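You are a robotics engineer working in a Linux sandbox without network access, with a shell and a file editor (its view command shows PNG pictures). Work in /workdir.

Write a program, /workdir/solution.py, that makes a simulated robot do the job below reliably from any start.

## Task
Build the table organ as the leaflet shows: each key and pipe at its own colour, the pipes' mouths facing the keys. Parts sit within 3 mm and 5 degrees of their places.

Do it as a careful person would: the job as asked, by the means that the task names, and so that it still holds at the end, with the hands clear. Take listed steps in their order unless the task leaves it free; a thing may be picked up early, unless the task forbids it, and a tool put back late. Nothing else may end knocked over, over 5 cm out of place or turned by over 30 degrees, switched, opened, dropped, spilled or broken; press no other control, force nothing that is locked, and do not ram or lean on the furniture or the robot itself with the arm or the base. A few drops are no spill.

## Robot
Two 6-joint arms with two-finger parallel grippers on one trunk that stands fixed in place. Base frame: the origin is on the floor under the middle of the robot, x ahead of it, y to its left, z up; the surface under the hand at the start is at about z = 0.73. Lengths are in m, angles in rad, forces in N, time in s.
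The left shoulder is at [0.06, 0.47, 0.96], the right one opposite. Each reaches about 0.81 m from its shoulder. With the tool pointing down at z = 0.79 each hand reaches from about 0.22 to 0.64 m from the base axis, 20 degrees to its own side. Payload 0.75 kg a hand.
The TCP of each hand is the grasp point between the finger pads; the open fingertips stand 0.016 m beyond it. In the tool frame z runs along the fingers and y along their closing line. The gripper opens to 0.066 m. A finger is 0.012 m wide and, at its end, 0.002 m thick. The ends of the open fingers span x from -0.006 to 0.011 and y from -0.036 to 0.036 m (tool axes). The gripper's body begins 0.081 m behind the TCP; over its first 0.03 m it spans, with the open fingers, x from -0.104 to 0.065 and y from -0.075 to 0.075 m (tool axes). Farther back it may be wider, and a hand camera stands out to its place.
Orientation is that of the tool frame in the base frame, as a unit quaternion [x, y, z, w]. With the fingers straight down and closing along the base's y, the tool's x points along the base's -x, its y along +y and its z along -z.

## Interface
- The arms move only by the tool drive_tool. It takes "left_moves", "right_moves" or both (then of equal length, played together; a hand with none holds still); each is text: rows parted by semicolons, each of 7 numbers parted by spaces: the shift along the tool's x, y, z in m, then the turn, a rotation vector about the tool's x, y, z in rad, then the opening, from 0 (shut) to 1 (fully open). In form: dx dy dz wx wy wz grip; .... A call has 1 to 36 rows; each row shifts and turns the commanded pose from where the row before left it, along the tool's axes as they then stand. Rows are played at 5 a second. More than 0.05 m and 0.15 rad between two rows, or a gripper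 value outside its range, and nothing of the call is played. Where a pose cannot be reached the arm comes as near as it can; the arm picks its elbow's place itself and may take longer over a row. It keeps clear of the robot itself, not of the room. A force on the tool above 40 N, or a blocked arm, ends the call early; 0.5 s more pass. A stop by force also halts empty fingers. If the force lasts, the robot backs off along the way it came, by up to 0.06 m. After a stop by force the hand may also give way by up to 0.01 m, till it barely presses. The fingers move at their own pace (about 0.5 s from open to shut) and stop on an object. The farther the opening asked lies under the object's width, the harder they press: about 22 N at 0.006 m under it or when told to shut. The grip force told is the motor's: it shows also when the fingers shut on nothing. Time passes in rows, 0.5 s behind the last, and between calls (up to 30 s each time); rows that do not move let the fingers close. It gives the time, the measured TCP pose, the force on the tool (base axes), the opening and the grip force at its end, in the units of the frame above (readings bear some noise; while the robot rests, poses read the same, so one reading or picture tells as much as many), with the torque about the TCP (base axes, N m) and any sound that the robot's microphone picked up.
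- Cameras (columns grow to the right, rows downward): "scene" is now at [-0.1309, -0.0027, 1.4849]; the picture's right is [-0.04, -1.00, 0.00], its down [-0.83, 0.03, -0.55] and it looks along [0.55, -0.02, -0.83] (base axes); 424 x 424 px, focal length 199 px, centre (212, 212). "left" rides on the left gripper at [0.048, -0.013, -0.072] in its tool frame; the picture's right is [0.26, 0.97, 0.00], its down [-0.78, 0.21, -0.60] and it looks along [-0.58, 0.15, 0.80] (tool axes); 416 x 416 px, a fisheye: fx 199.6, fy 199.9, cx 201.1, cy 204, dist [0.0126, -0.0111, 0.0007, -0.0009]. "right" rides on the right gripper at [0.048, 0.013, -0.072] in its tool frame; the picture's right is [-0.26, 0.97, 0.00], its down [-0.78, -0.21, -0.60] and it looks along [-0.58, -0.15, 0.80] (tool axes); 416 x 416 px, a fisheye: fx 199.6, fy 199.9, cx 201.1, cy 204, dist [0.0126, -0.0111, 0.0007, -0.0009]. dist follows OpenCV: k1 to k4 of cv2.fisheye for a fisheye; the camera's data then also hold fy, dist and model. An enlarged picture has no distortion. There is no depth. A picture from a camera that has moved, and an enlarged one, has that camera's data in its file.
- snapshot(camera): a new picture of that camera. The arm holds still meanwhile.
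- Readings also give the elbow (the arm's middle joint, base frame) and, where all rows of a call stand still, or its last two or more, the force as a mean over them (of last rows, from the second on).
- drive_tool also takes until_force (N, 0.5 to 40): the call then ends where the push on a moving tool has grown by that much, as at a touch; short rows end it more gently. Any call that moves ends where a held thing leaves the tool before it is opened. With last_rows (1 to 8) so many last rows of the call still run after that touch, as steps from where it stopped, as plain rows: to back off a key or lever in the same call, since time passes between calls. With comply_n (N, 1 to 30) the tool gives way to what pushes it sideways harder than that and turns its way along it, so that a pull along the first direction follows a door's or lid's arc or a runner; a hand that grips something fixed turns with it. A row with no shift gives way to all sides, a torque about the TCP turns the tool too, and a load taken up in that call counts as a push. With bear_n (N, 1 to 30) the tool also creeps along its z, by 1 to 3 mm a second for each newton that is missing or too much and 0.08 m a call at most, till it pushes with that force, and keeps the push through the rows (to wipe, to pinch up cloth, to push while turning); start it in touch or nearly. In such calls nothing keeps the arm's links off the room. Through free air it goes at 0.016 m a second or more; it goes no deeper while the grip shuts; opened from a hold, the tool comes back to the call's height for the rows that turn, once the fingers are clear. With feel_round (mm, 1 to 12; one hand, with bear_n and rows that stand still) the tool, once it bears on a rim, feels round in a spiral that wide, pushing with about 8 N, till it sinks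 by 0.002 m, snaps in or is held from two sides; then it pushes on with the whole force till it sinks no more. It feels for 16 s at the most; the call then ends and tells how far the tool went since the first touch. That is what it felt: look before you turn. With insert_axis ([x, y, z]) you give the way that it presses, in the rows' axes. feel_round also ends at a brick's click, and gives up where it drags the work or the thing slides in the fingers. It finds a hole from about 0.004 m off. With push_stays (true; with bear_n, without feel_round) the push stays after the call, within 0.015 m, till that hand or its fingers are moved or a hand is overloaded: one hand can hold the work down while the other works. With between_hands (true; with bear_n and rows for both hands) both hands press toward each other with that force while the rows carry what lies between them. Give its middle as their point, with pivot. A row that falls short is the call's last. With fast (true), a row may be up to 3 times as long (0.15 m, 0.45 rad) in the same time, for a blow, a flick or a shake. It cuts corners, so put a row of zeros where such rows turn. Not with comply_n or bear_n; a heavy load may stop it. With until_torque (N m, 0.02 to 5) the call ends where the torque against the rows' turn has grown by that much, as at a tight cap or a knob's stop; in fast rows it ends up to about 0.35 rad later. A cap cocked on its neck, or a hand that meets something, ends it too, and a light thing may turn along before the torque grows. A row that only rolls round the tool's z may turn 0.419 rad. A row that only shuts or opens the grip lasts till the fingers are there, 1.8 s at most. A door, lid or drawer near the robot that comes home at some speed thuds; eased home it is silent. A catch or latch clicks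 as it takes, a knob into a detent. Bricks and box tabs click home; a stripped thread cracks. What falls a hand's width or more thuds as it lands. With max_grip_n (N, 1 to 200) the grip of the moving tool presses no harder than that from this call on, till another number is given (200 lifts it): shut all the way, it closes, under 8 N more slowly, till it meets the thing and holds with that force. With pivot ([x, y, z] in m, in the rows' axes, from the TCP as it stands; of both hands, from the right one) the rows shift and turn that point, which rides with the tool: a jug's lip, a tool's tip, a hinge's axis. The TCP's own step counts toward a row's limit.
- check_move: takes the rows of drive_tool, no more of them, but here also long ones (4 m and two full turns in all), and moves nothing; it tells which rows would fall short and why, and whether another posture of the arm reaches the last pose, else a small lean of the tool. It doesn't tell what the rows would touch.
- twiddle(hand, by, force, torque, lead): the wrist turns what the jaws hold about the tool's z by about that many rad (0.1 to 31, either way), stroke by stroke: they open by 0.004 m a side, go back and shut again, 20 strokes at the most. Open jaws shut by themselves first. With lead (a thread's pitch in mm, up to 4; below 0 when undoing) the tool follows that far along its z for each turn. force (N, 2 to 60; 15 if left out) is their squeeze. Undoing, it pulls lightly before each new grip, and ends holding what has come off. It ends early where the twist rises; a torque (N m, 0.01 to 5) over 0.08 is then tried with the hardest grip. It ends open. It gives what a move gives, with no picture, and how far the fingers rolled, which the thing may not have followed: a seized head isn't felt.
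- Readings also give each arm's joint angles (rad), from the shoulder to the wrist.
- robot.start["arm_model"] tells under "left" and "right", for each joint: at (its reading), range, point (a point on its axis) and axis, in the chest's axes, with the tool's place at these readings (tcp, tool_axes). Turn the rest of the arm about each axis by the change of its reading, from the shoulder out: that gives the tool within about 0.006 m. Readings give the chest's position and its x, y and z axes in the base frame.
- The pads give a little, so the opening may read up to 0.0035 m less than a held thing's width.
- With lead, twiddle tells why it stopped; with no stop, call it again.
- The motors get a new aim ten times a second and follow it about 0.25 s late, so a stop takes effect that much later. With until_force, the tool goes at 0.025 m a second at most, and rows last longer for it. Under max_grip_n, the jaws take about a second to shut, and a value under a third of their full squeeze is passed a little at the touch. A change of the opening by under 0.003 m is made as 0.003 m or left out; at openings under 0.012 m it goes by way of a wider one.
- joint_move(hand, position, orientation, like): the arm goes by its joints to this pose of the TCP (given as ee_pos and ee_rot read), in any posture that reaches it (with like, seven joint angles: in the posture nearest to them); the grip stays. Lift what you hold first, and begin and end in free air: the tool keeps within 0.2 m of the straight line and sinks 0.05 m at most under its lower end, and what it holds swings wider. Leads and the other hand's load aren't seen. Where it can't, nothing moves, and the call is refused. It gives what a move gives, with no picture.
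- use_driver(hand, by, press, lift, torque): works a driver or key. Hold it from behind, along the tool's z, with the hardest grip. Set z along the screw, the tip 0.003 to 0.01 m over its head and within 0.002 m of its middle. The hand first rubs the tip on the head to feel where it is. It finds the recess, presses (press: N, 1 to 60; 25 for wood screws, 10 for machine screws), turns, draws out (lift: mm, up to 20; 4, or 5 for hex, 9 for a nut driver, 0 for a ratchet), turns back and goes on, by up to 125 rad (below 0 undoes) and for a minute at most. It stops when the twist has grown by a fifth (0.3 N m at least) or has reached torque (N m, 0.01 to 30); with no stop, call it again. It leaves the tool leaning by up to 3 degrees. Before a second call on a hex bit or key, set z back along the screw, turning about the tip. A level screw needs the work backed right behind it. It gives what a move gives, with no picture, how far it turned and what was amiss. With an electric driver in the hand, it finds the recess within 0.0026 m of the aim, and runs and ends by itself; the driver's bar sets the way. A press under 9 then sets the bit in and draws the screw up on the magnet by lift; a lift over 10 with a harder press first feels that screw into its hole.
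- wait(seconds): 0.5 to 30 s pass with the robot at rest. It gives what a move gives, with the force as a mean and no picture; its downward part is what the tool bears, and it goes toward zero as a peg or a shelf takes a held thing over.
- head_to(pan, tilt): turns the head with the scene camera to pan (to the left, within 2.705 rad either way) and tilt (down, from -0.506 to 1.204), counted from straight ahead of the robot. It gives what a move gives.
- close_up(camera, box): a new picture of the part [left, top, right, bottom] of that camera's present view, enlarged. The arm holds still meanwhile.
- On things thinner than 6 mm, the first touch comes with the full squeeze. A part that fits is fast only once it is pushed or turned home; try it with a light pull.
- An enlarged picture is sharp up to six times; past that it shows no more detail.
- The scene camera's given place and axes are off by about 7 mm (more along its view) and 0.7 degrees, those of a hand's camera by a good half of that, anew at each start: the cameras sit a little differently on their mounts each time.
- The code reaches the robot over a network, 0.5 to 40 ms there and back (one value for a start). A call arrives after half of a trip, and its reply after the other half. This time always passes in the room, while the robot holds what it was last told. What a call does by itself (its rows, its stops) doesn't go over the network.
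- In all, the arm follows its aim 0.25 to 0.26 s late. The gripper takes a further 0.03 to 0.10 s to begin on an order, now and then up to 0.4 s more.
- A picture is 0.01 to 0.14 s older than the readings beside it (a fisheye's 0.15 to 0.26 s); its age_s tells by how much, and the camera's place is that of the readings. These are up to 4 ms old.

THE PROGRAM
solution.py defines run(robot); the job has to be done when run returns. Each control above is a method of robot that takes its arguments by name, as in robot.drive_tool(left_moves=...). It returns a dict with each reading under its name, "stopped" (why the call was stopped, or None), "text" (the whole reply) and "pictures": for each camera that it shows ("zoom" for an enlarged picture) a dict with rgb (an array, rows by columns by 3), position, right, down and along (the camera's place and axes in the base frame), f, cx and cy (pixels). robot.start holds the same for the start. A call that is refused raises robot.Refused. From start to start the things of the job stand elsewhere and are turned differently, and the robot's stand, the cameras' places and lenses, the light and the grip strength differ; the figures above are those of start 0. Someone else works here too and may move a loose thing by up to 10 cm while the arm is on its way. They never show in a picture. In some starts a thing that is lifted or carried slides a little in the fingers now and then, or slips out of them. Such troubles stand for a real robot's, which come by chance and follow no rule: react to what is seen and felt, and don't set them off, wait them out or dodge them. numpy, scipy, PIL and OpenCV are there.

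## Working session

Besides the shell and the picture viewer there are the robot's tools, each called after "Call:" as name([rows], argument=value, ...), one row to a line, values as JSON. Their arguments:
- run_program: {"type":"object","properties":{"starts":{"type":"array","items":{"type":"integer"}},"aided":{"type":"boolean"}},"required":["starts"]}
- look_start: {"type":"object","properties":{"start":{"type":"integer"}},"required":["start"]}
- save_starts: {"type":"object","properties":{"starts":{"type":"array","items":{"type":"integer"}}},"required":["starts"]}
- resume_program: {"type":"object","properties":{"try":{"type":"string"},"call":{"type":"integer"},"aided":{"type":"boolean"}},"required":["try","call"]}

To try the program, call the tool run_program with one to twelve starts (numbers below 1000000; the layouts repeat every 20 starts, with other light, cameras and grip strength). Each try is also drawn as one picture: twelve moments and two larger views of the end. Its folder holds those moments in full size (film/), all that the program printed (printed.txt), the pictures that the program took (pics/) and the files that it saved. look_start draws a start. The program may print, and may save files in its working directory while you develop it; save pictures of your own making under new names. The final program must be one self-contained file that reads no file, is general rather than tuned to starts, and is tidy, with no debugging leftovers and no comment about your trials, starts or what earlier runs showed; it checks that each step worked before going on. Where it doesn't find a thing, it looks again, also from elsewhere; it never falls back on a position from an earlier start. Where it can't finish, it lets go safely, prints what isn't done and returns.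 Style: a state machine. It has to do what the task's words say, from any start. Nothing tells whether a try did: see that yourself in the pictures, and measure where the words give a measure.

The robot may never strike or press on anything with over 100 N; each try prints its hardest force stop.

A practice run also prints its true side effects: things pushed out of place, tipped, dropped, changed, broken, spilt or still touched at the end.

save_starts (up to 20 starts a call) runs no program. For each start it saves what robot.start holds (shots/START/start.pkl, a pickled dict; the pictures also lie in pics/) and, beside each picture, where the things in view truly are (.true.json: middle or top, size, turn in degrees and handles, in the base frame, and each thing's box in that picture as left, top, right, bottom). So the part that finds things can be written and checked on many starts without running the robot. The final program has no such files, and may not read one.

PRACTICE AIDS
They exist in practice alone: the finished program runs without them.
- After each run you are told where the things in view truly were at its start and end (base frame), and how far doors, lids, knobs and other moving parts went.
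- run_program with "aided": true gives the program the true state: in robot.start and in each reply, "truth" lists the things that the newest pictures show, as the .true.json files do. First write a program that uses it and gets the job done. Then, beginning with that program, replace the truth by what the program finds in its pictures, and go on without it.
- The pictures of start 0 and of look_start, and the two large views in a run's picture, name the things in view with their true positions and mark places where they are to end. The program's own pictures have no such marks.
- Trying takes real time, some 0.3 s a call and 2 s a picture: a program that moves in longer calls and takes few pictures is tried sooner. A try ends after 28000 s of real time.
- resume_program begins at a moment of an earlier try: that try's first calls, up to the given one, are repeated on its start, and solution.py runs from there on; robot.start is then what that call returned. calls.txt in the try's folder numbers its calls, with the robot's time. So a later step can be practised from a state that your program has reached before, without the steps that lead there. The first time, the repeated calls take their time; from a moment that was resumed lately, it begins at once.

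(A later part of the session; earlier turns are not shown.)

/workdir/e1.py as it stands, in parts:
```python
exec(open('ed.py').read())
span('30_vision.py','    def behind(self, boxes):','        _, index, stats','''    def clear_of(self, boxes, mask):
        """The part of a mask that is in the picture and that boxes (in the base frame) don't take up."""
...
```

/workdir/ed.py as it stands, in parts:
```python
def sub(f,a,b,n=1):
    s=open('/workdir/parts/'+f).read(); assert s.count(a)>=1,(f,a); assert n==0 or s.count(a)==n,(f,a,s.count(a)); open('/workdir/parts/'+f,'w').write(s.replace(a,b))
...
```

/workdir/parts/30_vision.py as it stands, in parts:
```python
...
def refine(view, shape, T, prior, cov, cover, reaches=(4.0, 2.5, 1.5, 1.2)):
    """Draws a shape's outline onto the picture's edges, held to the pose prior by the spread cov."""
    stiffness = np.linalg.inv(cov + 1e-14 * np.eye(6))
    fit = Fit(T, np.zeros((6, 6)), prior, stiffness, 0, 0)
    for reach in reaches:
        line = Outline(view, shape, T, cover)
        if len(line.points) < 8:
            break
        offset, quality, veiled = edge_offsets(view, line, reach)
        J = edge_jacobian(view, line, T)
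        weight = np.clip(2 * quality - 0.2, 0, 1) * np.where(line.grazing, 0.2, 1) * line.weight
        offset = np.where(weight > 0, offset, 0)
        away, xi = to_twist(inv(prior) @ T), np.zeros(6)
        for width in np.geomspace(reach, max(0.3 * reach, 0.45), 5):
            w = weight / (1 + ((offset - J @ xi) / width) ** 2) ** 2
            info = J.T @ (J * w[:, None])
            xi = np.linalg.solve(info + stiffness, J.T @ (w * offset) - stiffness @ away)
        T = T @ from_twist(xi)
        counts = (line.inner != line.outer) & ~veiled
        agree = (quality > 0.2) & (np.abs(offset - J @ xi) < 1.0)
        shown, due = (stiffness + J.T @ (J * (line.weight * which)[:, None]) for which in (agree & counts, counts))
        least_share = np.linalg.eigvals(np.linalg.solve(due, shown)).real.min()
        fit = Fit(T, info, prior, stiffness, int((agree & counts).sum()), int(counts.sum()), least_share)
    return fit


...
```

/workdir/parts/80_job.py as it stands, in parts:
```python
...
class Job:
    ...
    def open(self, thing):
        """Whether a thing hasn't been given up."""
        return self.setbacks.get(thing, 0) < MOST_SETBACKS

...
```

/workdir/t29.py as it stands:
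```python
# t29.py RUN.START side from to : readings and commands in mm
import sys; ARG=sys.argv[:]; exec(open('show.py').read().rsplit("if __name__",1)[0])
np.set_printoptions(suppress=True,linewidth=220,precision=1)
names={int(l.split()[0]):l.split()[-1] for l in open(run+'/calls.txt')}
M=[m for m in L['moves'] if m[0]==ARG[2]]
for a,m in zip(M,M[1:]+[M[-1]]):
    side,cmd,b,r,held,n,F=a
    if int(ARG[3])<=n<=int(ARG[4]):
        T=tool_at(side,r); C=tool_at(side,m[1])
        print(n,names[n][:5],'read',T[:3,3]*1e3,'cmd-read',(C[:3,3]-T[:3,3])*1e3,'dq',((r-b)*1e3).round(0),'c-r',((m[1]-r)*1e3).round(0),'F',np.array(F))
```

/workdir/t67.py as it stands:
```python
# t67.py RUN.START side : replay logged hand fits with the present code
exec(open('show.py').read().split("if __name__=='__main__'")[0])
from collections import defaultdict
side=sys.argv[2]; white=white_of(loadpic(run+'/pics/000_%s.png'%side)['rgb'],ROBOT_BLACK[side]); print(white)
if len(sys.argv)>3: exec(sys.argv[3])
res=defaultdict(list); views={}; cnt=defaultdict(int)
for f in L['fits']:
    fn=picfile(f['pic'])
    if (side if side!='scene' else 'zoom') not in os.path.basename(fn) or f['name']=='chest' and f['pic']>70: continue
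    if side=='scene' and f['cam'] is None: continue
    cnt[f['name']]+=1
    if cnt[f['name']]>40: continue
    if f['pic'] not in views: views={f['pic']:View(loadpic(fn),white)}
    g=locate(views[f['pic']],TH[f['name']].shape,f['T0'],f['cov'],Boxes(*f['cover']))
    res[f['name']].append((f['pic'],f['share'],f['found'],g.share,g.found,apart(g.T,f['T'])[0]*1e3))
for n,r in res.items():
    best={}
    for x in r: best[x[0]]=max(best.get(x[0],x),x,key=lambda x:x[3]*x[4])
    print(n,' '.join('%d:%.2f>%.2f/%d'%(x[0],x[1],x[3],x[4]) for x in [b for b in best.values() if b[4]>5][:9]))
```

View /workdir/tmp/show.png

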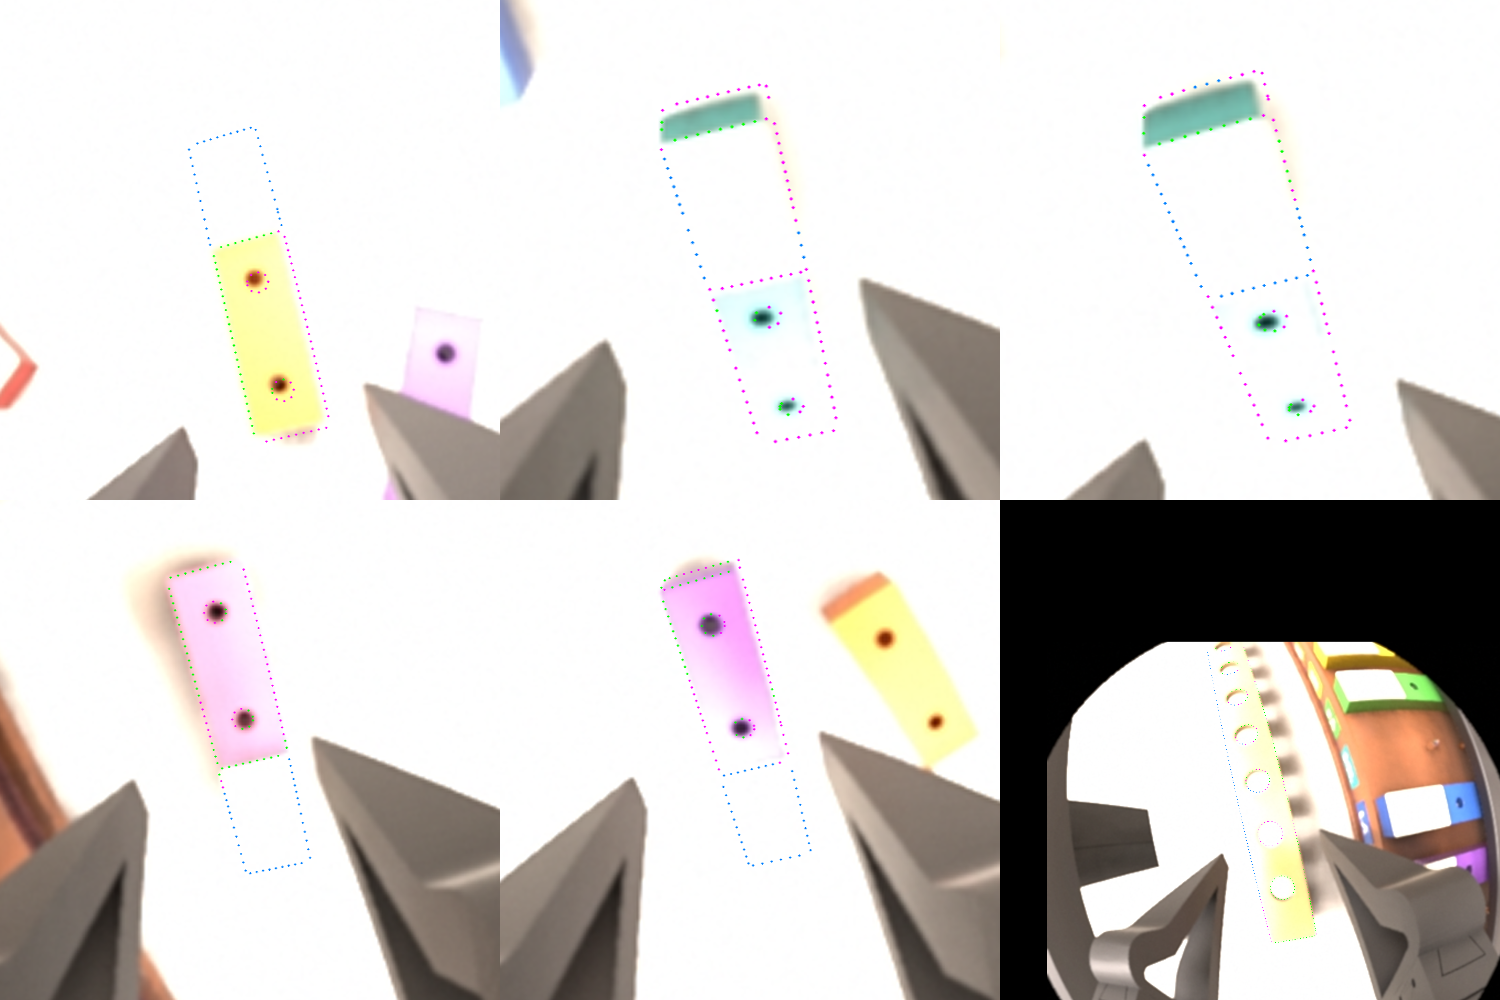

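```bash
cd /workdir && python - <<'P'
exec(open('ed.py').read())
sub('30_vision.py','(np.abs(offset - J @ xi) < 1.0)','(np.abs(offset - J @ xi) < 1 / min(1, *view.ceiling))')
P
python t67.py 36.232 right | cut -c1-200 | head -n 10; ./v2.sh 36 224 | sed -n '/key rail/,$p' | head -60
```

```text
[543.58974359 492.30769231 456.41025641]
chest 42:0.63>0.99/338 47:0.90>1.00/263 53:0.91>0.99/339 57:0.68>0.98/323 60:0.62>0.97/339 64:0.73>0.97/261
red key 84:0.36>0.68/49 100:0.29>0.69/49 160:0.20>0.65/41 178:0.56>0.96/95 182:0.69>0.96/98 185:0.79>0.97/182 189:0.52>0.98/167 211:0.24>0.82/70 222:0.36>0.60/34
orange key 284:0.05>0.95/84 303:0.04>0.74/65 364:0.05>0.86/76 383:0.04>0.98/86 442:0.05>0.88/78 457:0.04>0.85/75
yellow key 511:0.58>0.94/98 515:0.69>0.98/102 518:0.59>0.99/163 522:0.48>0.97/127 526:0.63>0.99/168
green key 597:0.36>0.87/69 613:0.31>0.89/74 628:0.38>1.00/88 647:0.31>0.68/45 750:0.21>0.53/35 767:0.68>0.98/99 770:0.70>0.93/102 773:0.54>0.95/181 777:0.27>0.97/168
teal key 836:0.32>1.00/88 851:0.08>0.39/35 979:0.09>0.36/30 998:0.10>0.23/16 1010:0.40>0.71/24 1071:0.10>0.28/22 1087:0.11>0.73/75 1158:0.37>0.83/29
blue key 1216:0.33>0.91/87 1246:0.68>0.97/99 1249:0.71>0.97/98 1252:0.71>0.93/135 1256:0.73>0.92/138 1263:0.41>0.89/102 1268:0.63>0.95/136 1272:0.66>0.91/138 1277:0.63>0.91/134
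purple key 1299:0.29>1.00/81 1317:0.23>0.73/57 1449:0.53>1.00/88 1453:0.68>0.98/124 1457:0.77>0.99/164 1461:0.55>0.97/156 1468:0.72>0.88/152 1473:0.58>0.95/150 1478:0.60>0.93/141
pink key 1494:0.41>0.71/65 1495:0.41>0.71/65 1513:0.28>0.73/52 1514:0.36>0.79/63 1530:0.19>0.95/19 1535:0.33>0.90/9 1601:0.18>0.95/21
[591 560s] key rail: L[36 0 24] z[-0.3 0 -1] x g16 c0.45
 closed [605] w31.1
 next [609] L[37 0 20] z[-0.2 0 -1] x g5 c4.14
Setback: the key rail doesn't go in.
 next [646] L[41 0 20] z[-0.3 0 -0.9] x g14 c0.24 | R[-72 0 24] z[0.3 0 -1] x g14 c0.00
 STOPPED 647 joint_move stopped (left hand): the force on the tool passed its limit at 40 N (the readings are from after the stop)
Setback: the left arm was stopped: stopped (left hand): the force on the tool passed its limit at 40 N (the readings are from afte
 next [649] L[41 0 20] z[-0.3 0 -0.9] x g14 c0.10 | R[-36 0 26] z[0.5 0 -0.9] x g14 c0.00
 STOPPED 650 joint_move stopped (left hand): the force on the tool passed its limit at 48 N (the readings are from after the stop)
Setback: the left arm was stopped: stopped (left hand): the force on the tool passed its limit at 48 N (the readings are from afte
 next [652] L[41 0 20] z[-0.3 0 -0.9] x g14 c0.28 | R[-72 0 26] z[0.5 0 -0.9] x g14 c0.00
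Setback: the left arm finds no free way.
 next [654] L[41 0 20] z[-0.3 0 -0.9] x g14 c0.35 | R[-72 0 26] z[0.7 0 -0.7] x g14 c0.00
 REFUSED 656 
 closed [679] w31.1
 next [687] R[-73 0 26] z[0.7 0 -0.7] x g5 c3.35
Setback: the chest isn't where it was.
survey [701] missing [] chest [474.01 4.21] -85.5
 next [701] R[-73 0 26] z[0.7 0 -0.7] x g14 c0.01 | L[0 0 24] z[-0.3 0 -1] x g14 c0.00
 closed [723] w31.1
 next [731] L[0 0 25] z[-0.3 0 -1] x g14 c1.55
 onchest 780 key rail [-3.1 -1 3.9 0 0.8 0.1] 0.78/173 0.95/208 BAD
[791 786s] pipe rack: L[0 0 31] z[-0.5 0 -0.9] x g11 c0.40
 closed [806] w31.1
 next [810] L[0 0 30] z[-0.5 0 -0.9] x g14 c1.03
 STOPPED 837 drive_tool stopped in row 2 (left hand): it sank and bears again, or is held from two sides
[854 844s] green pipe: L[0 0 151] z[0 0 -1] x g16 c0.26
 closed [871] w22.7
 next [874] L[0 0 151] z[0 0 -1] x g14 c0.69 | R[0 -5 136] z[0 1 -0.2] x g14 c0.00
 REFUSED 892 
 REFUSED 895 
 REFUSED 898 
 REFUSED 899 
 closed [902] w22.7
 next [910] R[0 -6 138] z[0 1 -0.2] x g14 c2.02
[940 949s] yellow pipe: L[0 0 161] z[0 0.6 -0.8] x g16 c0.17
 closed [961] w23.4
 next [964] L[0 0 160] z[0 0.6 -0.8] x g14 c0.01 | R[0 6 75] z[0 1 0] x g14 c0.00
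 closed [983] w23.4
 next [991] R[0 5 75] z[0 1 0] x g14 c0.17 | L[0 0 119] z[0.6 0 -0.8] x- g14 c0.00
 closed [1010] w23.4
 next [1018] L[0 0 120] z[0.6 0 -0.8] x- g14 c0.67
[1041 1060s] orange pipe: L[0 0 175] z[0 0.3 -0.9] x- g16 c0.09
 closed [1062] w24.1
 next [1065] L[0 1 176] z[0 0.3 -0.9] x- g14 c0.02 | R[0 7 75] z[0 1 0] x g14 c0.00
 closed [1086] w24.1
 next [1094] R[0 5 75] z[0 1 0] x g14 c0.10 | L[0 0 176] z[0.6 0 -0.8] x- g14 c0.00
 closed [1117] w24.1
 next [1124] L[0 0 176] z[0.6 0 -0.8] x- g14 c0.65
 onchest 1149 orange pipe [0.5 0 -0.5 -1.6 -0.7 0.5] 0.85/119 0.85/116 BAD
 onchest 1154 orange pipe [-0.2 0.3 0.3 -1.5 -1.1 -0.1] 0.73/101 0.73/101 BAD
Setback: the orange pipe doesn't sit right.
survey [1157] missing [] chest [473.22 5.36] -85.2
 closed [1182] w24.1
 straightened [1191] orange pipe L[0 0 176] z[0.6 0 -0.8] x g16 c0.17
 onchest 1193 orange pipe [0.2 0 0.9 1.6 0.9 -0.5] 0.90/87 0.91/86 BAD
 onchest 1200 orange pipe [0 0.1 0 1.3 0.5 -0.4] 0.69/94 0.70/95 BAD
Setback: the orange pipe doesn't sit right.
survey [1203] missing [] chest [473.15 5.39] -85.2
 closed [1221] w24.1
```

```bash
cd /workdir && awk '/\] key rail:/,/Setback: the chest/' runs/036_start224/full.txt | cut -c1-190 | head -42; cat parts/40_arm.py
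```

```text
[591 560s] key rail: left tip[36.  0. 24.] z[-0.3  0.  -1. ] x[-1.   0.   0.3] q[1.1 0.7 1.6 0.2 0.6 2.6] gap16 cost0.45
  closed [605] w31.1 off [-0.4  0.4  0.7  0.1  0.   0.2]
  next [609] left tip[37.  0. 20.] z[-0.2 -0.  -1. ] x[-1.   0.   0.2] q[0.8 1.  0.8 0.2 1.2 2.3] gap5 cost4.14
   616 [ 3.2 -2.9 25.1] [ 3.3 -3.1 33.4] rot [-0.3 -1.5  0. ] 0.99 0.86 0.98 0.71 
   621 [-1.5  0.4 16.5] [-1.5  0.1 17.8] rot [ 0.  -0.2  0.1] 1.00 0.86 0.98 0.71 
   626 [-0.8  0.1 13.1] [-0.8  0.  14.1] rot [ 0.  -0.2  0. ] 0.99 0.87 0.97 0.84 
   631 [ 0.3  0.1 15. ] [ 0.3  0.7 15.5] rot [-0.  -0.1 -0.1] 0.84 0.85 0.97 0.80 
   635 [1.2 0.1 5.1] [1.2 0.2 4.5] rot [ 0.2  0.1 -0. ] 1.00 0.88 0.97 0.85 
   640 [-0.2  0.7  1.5] [-0.1 -0.1  6.7] rot [-0.6 -1.   0.1] 0.83 0.86 0.98 0.82 
   645 [-0.5  1.9  0.3] [-0.4 -0.4  8. ] rot [-2.5 -1.4  0.4] 0.82 0.83 0.97 0.82 
Setback: the key rail doesn't go in.
  next [646] left tip[41.  0. 20.] z[-0.3 -0.  -0.9] x[-0.9 -0.   0.3] q[ 1.   0.3  1.8  2.5 -0.6  0.2] gap14 cost0.24 | right tip[-72.   0.  24.] z[ 0.3  0.  -1. ] x[1.  0.  0.3] q[ 0.9  0.
  STOPPED 647 joint_move stopped (left hand): the force on the tool passed its limit at 40 N (the readings are from after the stop); the commanded pose is now the measured one
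Setback: the left arm was stopped: stopped (left hand): the force on the tool passed its limit at 40 N (the readings are from after the stop); the commanded pose is now the measured one.
  next [649] left tip[41.  0. 20.] z[-0.3 -0.  -0.9] x[-0.9 -0.   0.3] q[0.9 0.1 1.9 0.1 0.9 2.4] gap14 cost0.10 | right tip[-36.   0.  26.] z[ 0.5  0.  -0.9] x[0.9 0.  0.5] q[1.  0.5 1.5 0.
  STOPPED 650 joint_move stopped (left hand): the force on the tool passed its limit at 48 N (the readings are from after the stop); the commanded pose is now the measured one
Setback: the left arm was stopped: stopped (left hand): the force on the tool passed its limit at 48 N (the readings are from after the stop); the commanded pose is now the measured one.
  next [652] left tip[41.  0. 20.] z[-0.3 -0.  -0.9] x[-0.9 -0.   0.3] q[ 0.8  0.1  1.9 -0.1  0.6  2.5] gap14 cost0.28 | right tip[-72.   0.  26.] z[ 0.5  0.  -0.9] x[0.9 0.  0.5] q[0.9 0.5 
Setback: the left arm finds no free way.
  next [654] left tip[41.  0. 20.] z[-0.3 -0.  -0.9] x[-0.9 -0.   0.3] q[ 1.   0.5  1.3  2.6 -0.6 -0.1] gap14 cost0.35 | right tip[-72.   0.  26.] z[ 0.7  0.  -0.7] x[0.7 0.  0.7] q[0.5 0.2 
  REFUSED 656 joint_move it found no way there; nothing moved
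  closed [679] w31.1 off [-0.8  0.1 -0.4  0.1 -0.  -0.4]
  next [687] right tip[-73.   0.  26.] z[ 0.7  0.  -0.7] x[0.7 0.  0.7] q[0.5 0.8 1.4 0.9 0.9 1.4] gap5 cost3.35
Setback: the chest isn't where it was.
# ---------------------------------------------------------------- moving an arm

READING_STEP = 2 * np.pi / 4096
FRICTION = np.array([1.5, 1.1, 2.0, 3.0, 6.0, 3.0]) * 1e-3
FRICTION_PER_LOAD = np.array([0, 1.7, 1.6, 0, 0, 0]) * 1e-3
SAG_PER_LOAD = np.array([0, 2.95, 1.8, 0, 5.0, 0]) * 1e-3
LONGEST_MOVE = np.array([0.7, 0.7, 0.7, 1.0, 0.9, 1.8])
STRAIGHT_WRIST = 0.15
STRAIGHT_ELBOW = 0.25
FOLDED = (-0.6, 1.9, 0.0, 1.2, 0.0)


class Trouble(Exception):
    """A step didn't work."""


def allowed(q, margin=0.0):
    return bool((q > LOWEST - margin).all() and (q < HIGHEST + margin).all())


def partway(a, b, t):
    """Joint angles between two others, kept off the straight wrist, where a pose doesn't tell the two rolls apart."""
    q = a + (b - a) * t
    q[4] = np.copysign(max(abs(q[4]), STRAIGHT_WRIST), q[4])
    return q


def gravity_load(side, q):
    """Rough torques (N m) that the arm's weight puts on its joints."""
    shoulder, (elbow, wrist, T) = shoulder_of(side), chain(side, q)
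    across, forearm = Rz(SIDES[side] * q[0]) @ Y, (wrist - elbow) / FOREARM
    roll = SIDES[side] * forearm
    pitch = Rotation.from_rotvec(q[3] * roll).apply(across)
    joints = ((shoulder, Z), (shoulder, across), (elbow, across), (wrist, roll), (wrist, pitch), (wrist, SIDES[side] * T[:3, 2]))
    weights = ((1, 10, (shoulder + elbow) / 2), (2, 8, (elbow + wrist) / 2), (5, 9, apply(T, (-0.02, 0, -0.12))))
    return np.array([sum(w * np.cross(axis, Z) @ (centre - point) for last, w, centre in weights if j <= last)
                     for j, (point, axis) in enumerate(joints)])


def limb_box(a, b):
    return Boxes([pose(Rotation.align_vectors([b - a], [Z])[0].as_matrix(), (a + b) / 2)],
                 [(0.85 * LIMB_RADIUS, 0.85 * LIMB_RADIUS, np.linalg.norm(b - a) / 2)])


def arm_boxes(side, q, opening):
    elbow, wrist, T = chain(side, q)
    return (HAND_BODY + finger_boxes(opening)).moved(T) + limb_box(shoulder_of(side), elbow) + limb_box(elbow, wrist)


def arm_room(side, q, points, obstacles, limit):
    """The clearance of the forearm and of points that ride with the tool, also from each other."""
    elbow, wrist, T = chain(side, q)
    bones, along = np.linspace(elbow, wrist, 11), (wrist - elbow) / FOREARM
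    outer = apply(T, points[points[:, 2] > -0.146]) - elbow
    aside = np.linalg.norm(outer - np.clip(outer @ along, 0, FOREARM - 0.04)[:, None] * along, axis=1)
    return min(obstacles.clearance(apply(T, points), limit), obstacles.clearance(bones, limit + LIMB_RADIUS) - LIMB_RADIUS,
               3 * (aside.min() - LIMB_RADIUS))


class Arm:
    """One arm. Its joint angles q are the readings plus the calibrated offsets."""

    def __init__(self, robot, side):
        self.robot, self.side = robot, side
        self.mount = CAMERA_MOUNTS[side]
        self.offset, self.trim = np.zeros(6), np.zeros((2, 6))
        self.read = self.command = np.array(robot.start[side + "_joint angles"])[JOINTS] + READING_STEP / 2
        self.opening = self.width = robot.start[side + "_gripper_width"]
        self.way, self.settled = np.zeros(6), True
        self.part = self.grasp = self.planned = None
        self.learnt_at = self.read

    @property
    def q(self):
        return self.read + self.offset

    @property
    def T(self):
        return tool_at(self.side, self.q)

    def boxes(self):
        return arm_boxes(self.side, self.q, self.width)

    def points(self):
        """Points of the hand and of what it holds, in the tool frame."""
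        load = [apply(inv(self.grasp), self.part.surface)] if self.part else []
        return np.vstack([HAND_POINTS, finger_points(self.width)] + load)

    def note(self, reply):
        self.read = np.array(reply[self.side + "_joint angles"])[JOINTS] + READING_STEP / 2
        self.width = reply[self.side + "_gripper_width"]
        if self.part:
            self.part.T = self.T @ inv(self.grasp)

    def nearby(self, T, like):
        return [q for q in postures(self.side, T) if np.abs(q - like).max() < 1.3 and allowed(q, RESERVE)]

    def solve(self, T, like=None):
        """The joint angles for T that are nearest to like, or to the present ones."""
        like = self.q if like is None else like
        found = self.nearby(T, like)
        if not found:
            raise Trouble(f"the {self.side} arm can't reach there")
        return min(found, key=lambda q: np.abs(q - like).sum())

    def aim(self, q, way):
        """The command that brings the joints to rest at q when each arrives in its direction way."""
        load = gravity_load(self.side, q)
        lead = way * (FRICTION + FRICTION_PER_LOAD * np.abs(load)) - SAG_PER_LOAD * load
        command = q - self.offset + lead + self.trim[(way > 0).astype(int), range(6)]
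        return np.clip(command, LOWEST - 1.3 * RESERVE, HIGHEST + 1.3 * RESERVE)

    def move(self, q, way=None, splits=4):
        """One move by the joints, toward q. If it is refused, it is made in halves, and a short one as a row."""
        before = self.q
        way = np.where(q > before, 1.0, -1.0) if way is None else way
        command = self.aim(q, way)
        T = tool_at(self.side, command)
        try:
            reply = self.robot.joint_move(hand=self.side, position=T[:3, 3].tolist(), like=np.insert(command, 2, 0).tolist(),
                                          orientation=Rotation.from_matrix(T[:3, :3]).as_quat().tolist())
        except self.robot.Refused as refusal:
            if np.abs(q - before).max() < 0.15:
                self.drive([command])
            elif splits:
                self.move(partway(before, q, 0.5), splits=splits - 1)
                self.move(q, way, splits - 1)
            else:
                raise Trouble(f"a move of the {self.side} arm was refused: {refusal}")
        else:
            self.arrive(reply, command)
        self.way = way
        if np.abs(q - self.q).max() > 0.08:
            raise Trouble(f"the {self.side} arm fell short")

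    def arrive(self, reply, command):
        self.note(reply)
        self.command, self.settled = self.read if reply["stopped"] else command, False
        if reply["stopped"]:
            raise Trouble(f"the {self.side} arm was stopped: {reply['stopped']}")

    def unlock(self):
        """Frees an elbow that has passed through its straight posture, which only one long move does."""
        if self.q[2] < STRAIGHT_ELBOW:
            self.move(np.r_[self.q[0], FOLDED], splits=0)

    def settle(self):
        if not self.settled:
            self.note(self.robot.wait(seconds=0.5))
            self.settled = True

    def step(self, q, way=None):
        """Moves to q and comes to rest. What a joint misses by is learnt for its next move in that direction."""
        before = self.q
        self.move(q, way)
        self.settle()
        learn = np.flatnonzero(self.way * (self.q - before) > (3e-3 if way is None else -1e-3))
        gain = 0.5 if np.abs(q - self.learnt_at).max() < 0.1 else 0.8
        self.trim[(self.way[learn] > 0).astype(int), learn] += gain * (q - self.q)[learn]
        self.trim, self.learnt_at = np.clip(self.trim, -0.02, 0.02), q

    def follow(self, path):
        for q in path:
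            start = self.q
            count = max(1, int(np.ceil(np.abs((q - start) / LONGEST_MOVE).max())))
            for k in range(1, count):
                self.move(partway(start, q, k / count))
            self.move(q)

    def way_between(self, start, end):
        """The direction in which each joint turns, all in all, when the tool goes from start to end."""
        q = self.solve(start)
        return np.where(self.solve(end, q) > q, 1.0, -1.0)

    def approach(self, T, direction, way):
        """Comes to T with every joint arriving in its direction way, which makes small corrections exact."""
        q = self.solve(T)
        behind = way * (q - self.q)
        if (behind < np.where(way == self.way, -0.4e-3, 2e-3)).any():
            self.move(self.solve(shift(*-0.004 * direction) @ T, q) - 4e-3 * way)
        self.step(q, way)

    def drive(self, commands):
        """Plays rows through the given joint commands."""
        poses = [tool_at(self.side, self.command)]
        for T in (tool_at(self.side, c) for c in commands):
            last, count = poses[-1], int(max(np.array(apart(poses[-1], T)) / (0.04, 0.12))) + 1
            poses += [between(last, T, k / count) for k in range(1, count + 1)]
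        grip = min(self.opening / FULL_OPENING, 1)
        rows = [" ".join(f"{v:.6f}" for v in (*to_twist(inv(A) @ B), grip)) for A, B in zip(poses, poses[1:])]
        self.arrive(self.robot.drive_tool(**{self.side + "_moves": "; ".join(rows)}), commands[-1])

    def glide(self, goal, pace=0.012, way=None):
        """A straight move of the tool to goal, by at most pace a row."""
        start, q = self.T, self.q
        distance, angle = apart(start, goal)
        count = int(np.clip(np.ceil(max(distance / pace, angle / 0.08)), 1, 30))
        path = [q] + [q := self.solve(between(start, goal, k / count), q) for k in range(1, count + 1)]
        ways = [np.where(b > a, 1.0, -1.0) if way is None else way for a, b in zip(path, path[1:])]
        self.way = ways[-1]
        self.drive([self.aim(q, w) for q, w in zip(path, ways[:1] + ways)])

    def feel_in(self):
        """Presses the held part down and feels round until it sinks."""
        reply = self.robot.drive_tool(**{self.side + "_moves": "0 0 0 0 0 0 0; 0 0 0 0 0 0 0"}, bear_n=10, feel_round=3,
                                      insert_axis=(-Z @ self.T[:3, :3]).tolist())
        self.note(reply)
        if reply["stopped"]:
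            self.command = self.read
        self.drive([self.aim(self.solve(raised(self.T, -0.002)), self.way)] * 2)

    def grip(self, opening):
        self.opening = min(opening, FULL_OPENING)
        self.drive([self.command] * 2)
```

```bash
cd /workdir && sed -n '640,668p' runs/036_start224/calls.txt | tr '\n' ';'; python t29.py 36.224 left 631 660 | cut -c1-200
```

```text
640 620.5 s snapshot;641 638.3 s drive_tool;642 639.3 s drive_tool;643 640.3 s wait;644 640.4 s close_up;645 640.5 s snapshot;646 643.1 s drive_tool;647 644.9 s joint_move;648 646.0 s wait;649 647.7 s drive_tool;650 649.4 s joint_move;651 650.4 s wait;652 652.2 s drive_tool;653 655.4 s wait;654 657.1 s drive_tool;655 659.6 s joint_move;656 660.9 s joint_move;657 662.1 s joint_move;658 663.7 s joint_move;659 664.8 s wait;660 664.8 s snapshot;661 666.4 s drive_tool;662 667.9 s joint_move;663 669.3 s joint_move;664 670.7 s joint_move;665 671.8 s joint_move;666 672.9 s wait;667 672.9 s snapshot;668 674.0 s joint_move;632 drive read [482.3  37.5 822.4] cmd-read [2.9 0.7 1.7] dq [  0.  13.  14.   7. -27.  -7.] c-r [ -4.  -9.  14.  -0. -19.  -1.] F [ 2.6 -1.9 11.6]
633 wait read [482.5  37.4 822.4] cmd-read [2.7 0.9 1.7] dq [ 0.  0.  0.  0. -1.  0.] c-r [ -4.  -9.  14.  -0. -18.  -1.] F [ 3.3 -1.7 11.7]
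636 drive read [482.7  37.9 821.9] cmd-read [2.5 0.4 2.3] dq [  0. -21.  45.   1. -44.  15.] c-r [ -4.  12. -31.  -1.  26. -16.] F [ 8.3 -7.9  8.7]
637 drive read [481.9  38.7 822.5] cmd-read [ 3.7 -1.   5. ] dq [  1. -18.  34.  -1. -28.   2.] c-r [ -4.   8. -32.   3.  21.  -3.] F [ 9.9 -8.8  6. ]
638 wait read [481.9  38.7 822.5] cmd-read [ 3.7 -1.   5. ] dq [0. 0. 0. 0. 0. 0.] c-r [ -4.   8. -32.   3.  21.  -3.] F [10.7 -8.7  5.9]
641 drive read [482.1  38.8 822.7] cmd-read [ 3.6 -1.1  4.8] dq [ -1. -24.  50.   8. -52.  17.] c-r [ -3.  32. -82.  -5.  73. -20.] F [ 10.8 -11.6  10.4]
642 drive read [480.6  38.7 822.1] cmd-read [ 4.5 -0.   6.1] dq [  5. -35.  75.  -1. -79.  -3.] c-r [ -8.  26. -74.   3.  72.   2.] F [ 12.  -11.5   8.2]
643 wait read [480.9  38.4 823.4] cmd-read [4.1 0.2 4.9] dq [ 0. -2.  0.  0. -1.  0.] c-r [ -8.  28. -74.   3.  73.   2.] F [ 11.3 -11.    7.4]
646 drive read [474.5  42.2 838.4] cmd-read [13.9 -6.7 39.4] dq [ 10. -59.  60. -25. -14.  42.] c-r [-13. -15. -97.  13.  69. -30.] F [ 4.6 -5.3 -6.6]
647 joint read [465.   65.5 832.8] cmd-read [0. 0. 0.] dq [-19. -18.  40.  -7.  71. -19.] c-r [0. 0. 0. 0. 0. 0.] F [-5.7  7.9 -0.8]
648 wait read [465.   65.5 832.8] cmd-read [0. 0. 0.] dq [ 0.  0.  0.  0.  0. -2.] c-r [0. 0. 0. 0. 0. 2.] F [-6.1  8.8  0.4]
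649 drive read [462.6  59.5 853.2] cmd-read [ 9.4  3.5 31.4] dq [ 11. -26. -21.  -5.  33.  24.] c-r [-14. -46. -18.  -5.  24. -13.] F [  5.5  -5.5 -16.2]
650 joint read [453.6  72.6 838.9] cmd-read [0. 0. 0.] dq [  0.  -5.  52. -21.   4.   2.] c-r [0. 0. 0. 0. 0. 0.] F [-10.2  10.8  -0.8]
651 wait read [453.4  72.3 839. ] cmd-read [ 0.2  0.3 -0.1] dq [0. 0. 0. 2. 0. 0.] c-r [ 0.  0.  0. -2.  0.  0.] F [-9.7 11.2  0.1]
652 drive read [453.5  68.3 855.9] cmd-read [ 6.6  1.7 33.8] dq [  3. -12. -36.   3.  45.  16.] c-r [ -6. -59.  -5. -12.  14.  -7.] F [  9.9  -9.9 -15.4]
653 wait read [453.2  65.5 863.3] cmd-read [ 6.9  4.5 26.5] dq [  4. -11.  -4.   0.   2.   0.] c-r [-10. -48.  -1. -12.  12.  -7.] F [  7.   -8.9 -13.5]
654 drive read [453.7  62.  879.4] cmd-read [ 5.3  2.1 35. ] dq [  3.  -8. -40.   0.  44.  14.] c-r [ -6. -58.  -9.  -9.  18.  -4.] F [ 10.8 -13.3 -14.3]
655 joint read [435.  -87.2 984.4] cmd-read [ 0.1  0.6 24. ] dq [  87.  -70.   85.  807. -578. -833.] c-r [  0. -36.   2.   9.  -9.   2.] F [ 8.2 -7.3 -0.6]
656 joint read [ 470.9  -99.6 1026.9] cmd-read [-3.3  2.4 32.5] dq [  40.  -23.   44.  422. -363. -431.] c-r [  4. -48.   1.  -9.  -8.  16.] F [ 7.5 -8.4 -4.8]
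657 joint read [ 502.9  -70.1 1024.6] cmd-read [-3.3  2.3 32.6] dq [  41.  -26.   47.  401. -370. -401.] c-r [  3. -47.  -1.   1.  -5.   2.] F [ 5.2 -8.  -6.9]
658 joint read [441.9 -31.4 952.8] cmd-read [-0.1  1.4 27.2] dq [  90.  -59.   86.  800. -438. -815.] c-r [ -3. -46.   1.  15.  -2. -14.] F [  6.2 -10.2  -2.9]
659 wait read [440.4 -30.9 953.1] cmd-read [ 1.4  1.  26.9] dq [ 0. -4.  3. 14. -2. -7.] c-r [ -3. -42.  -2.   1.  -0.  -7.] F [ 5.2 -7.1 -3. ]
```

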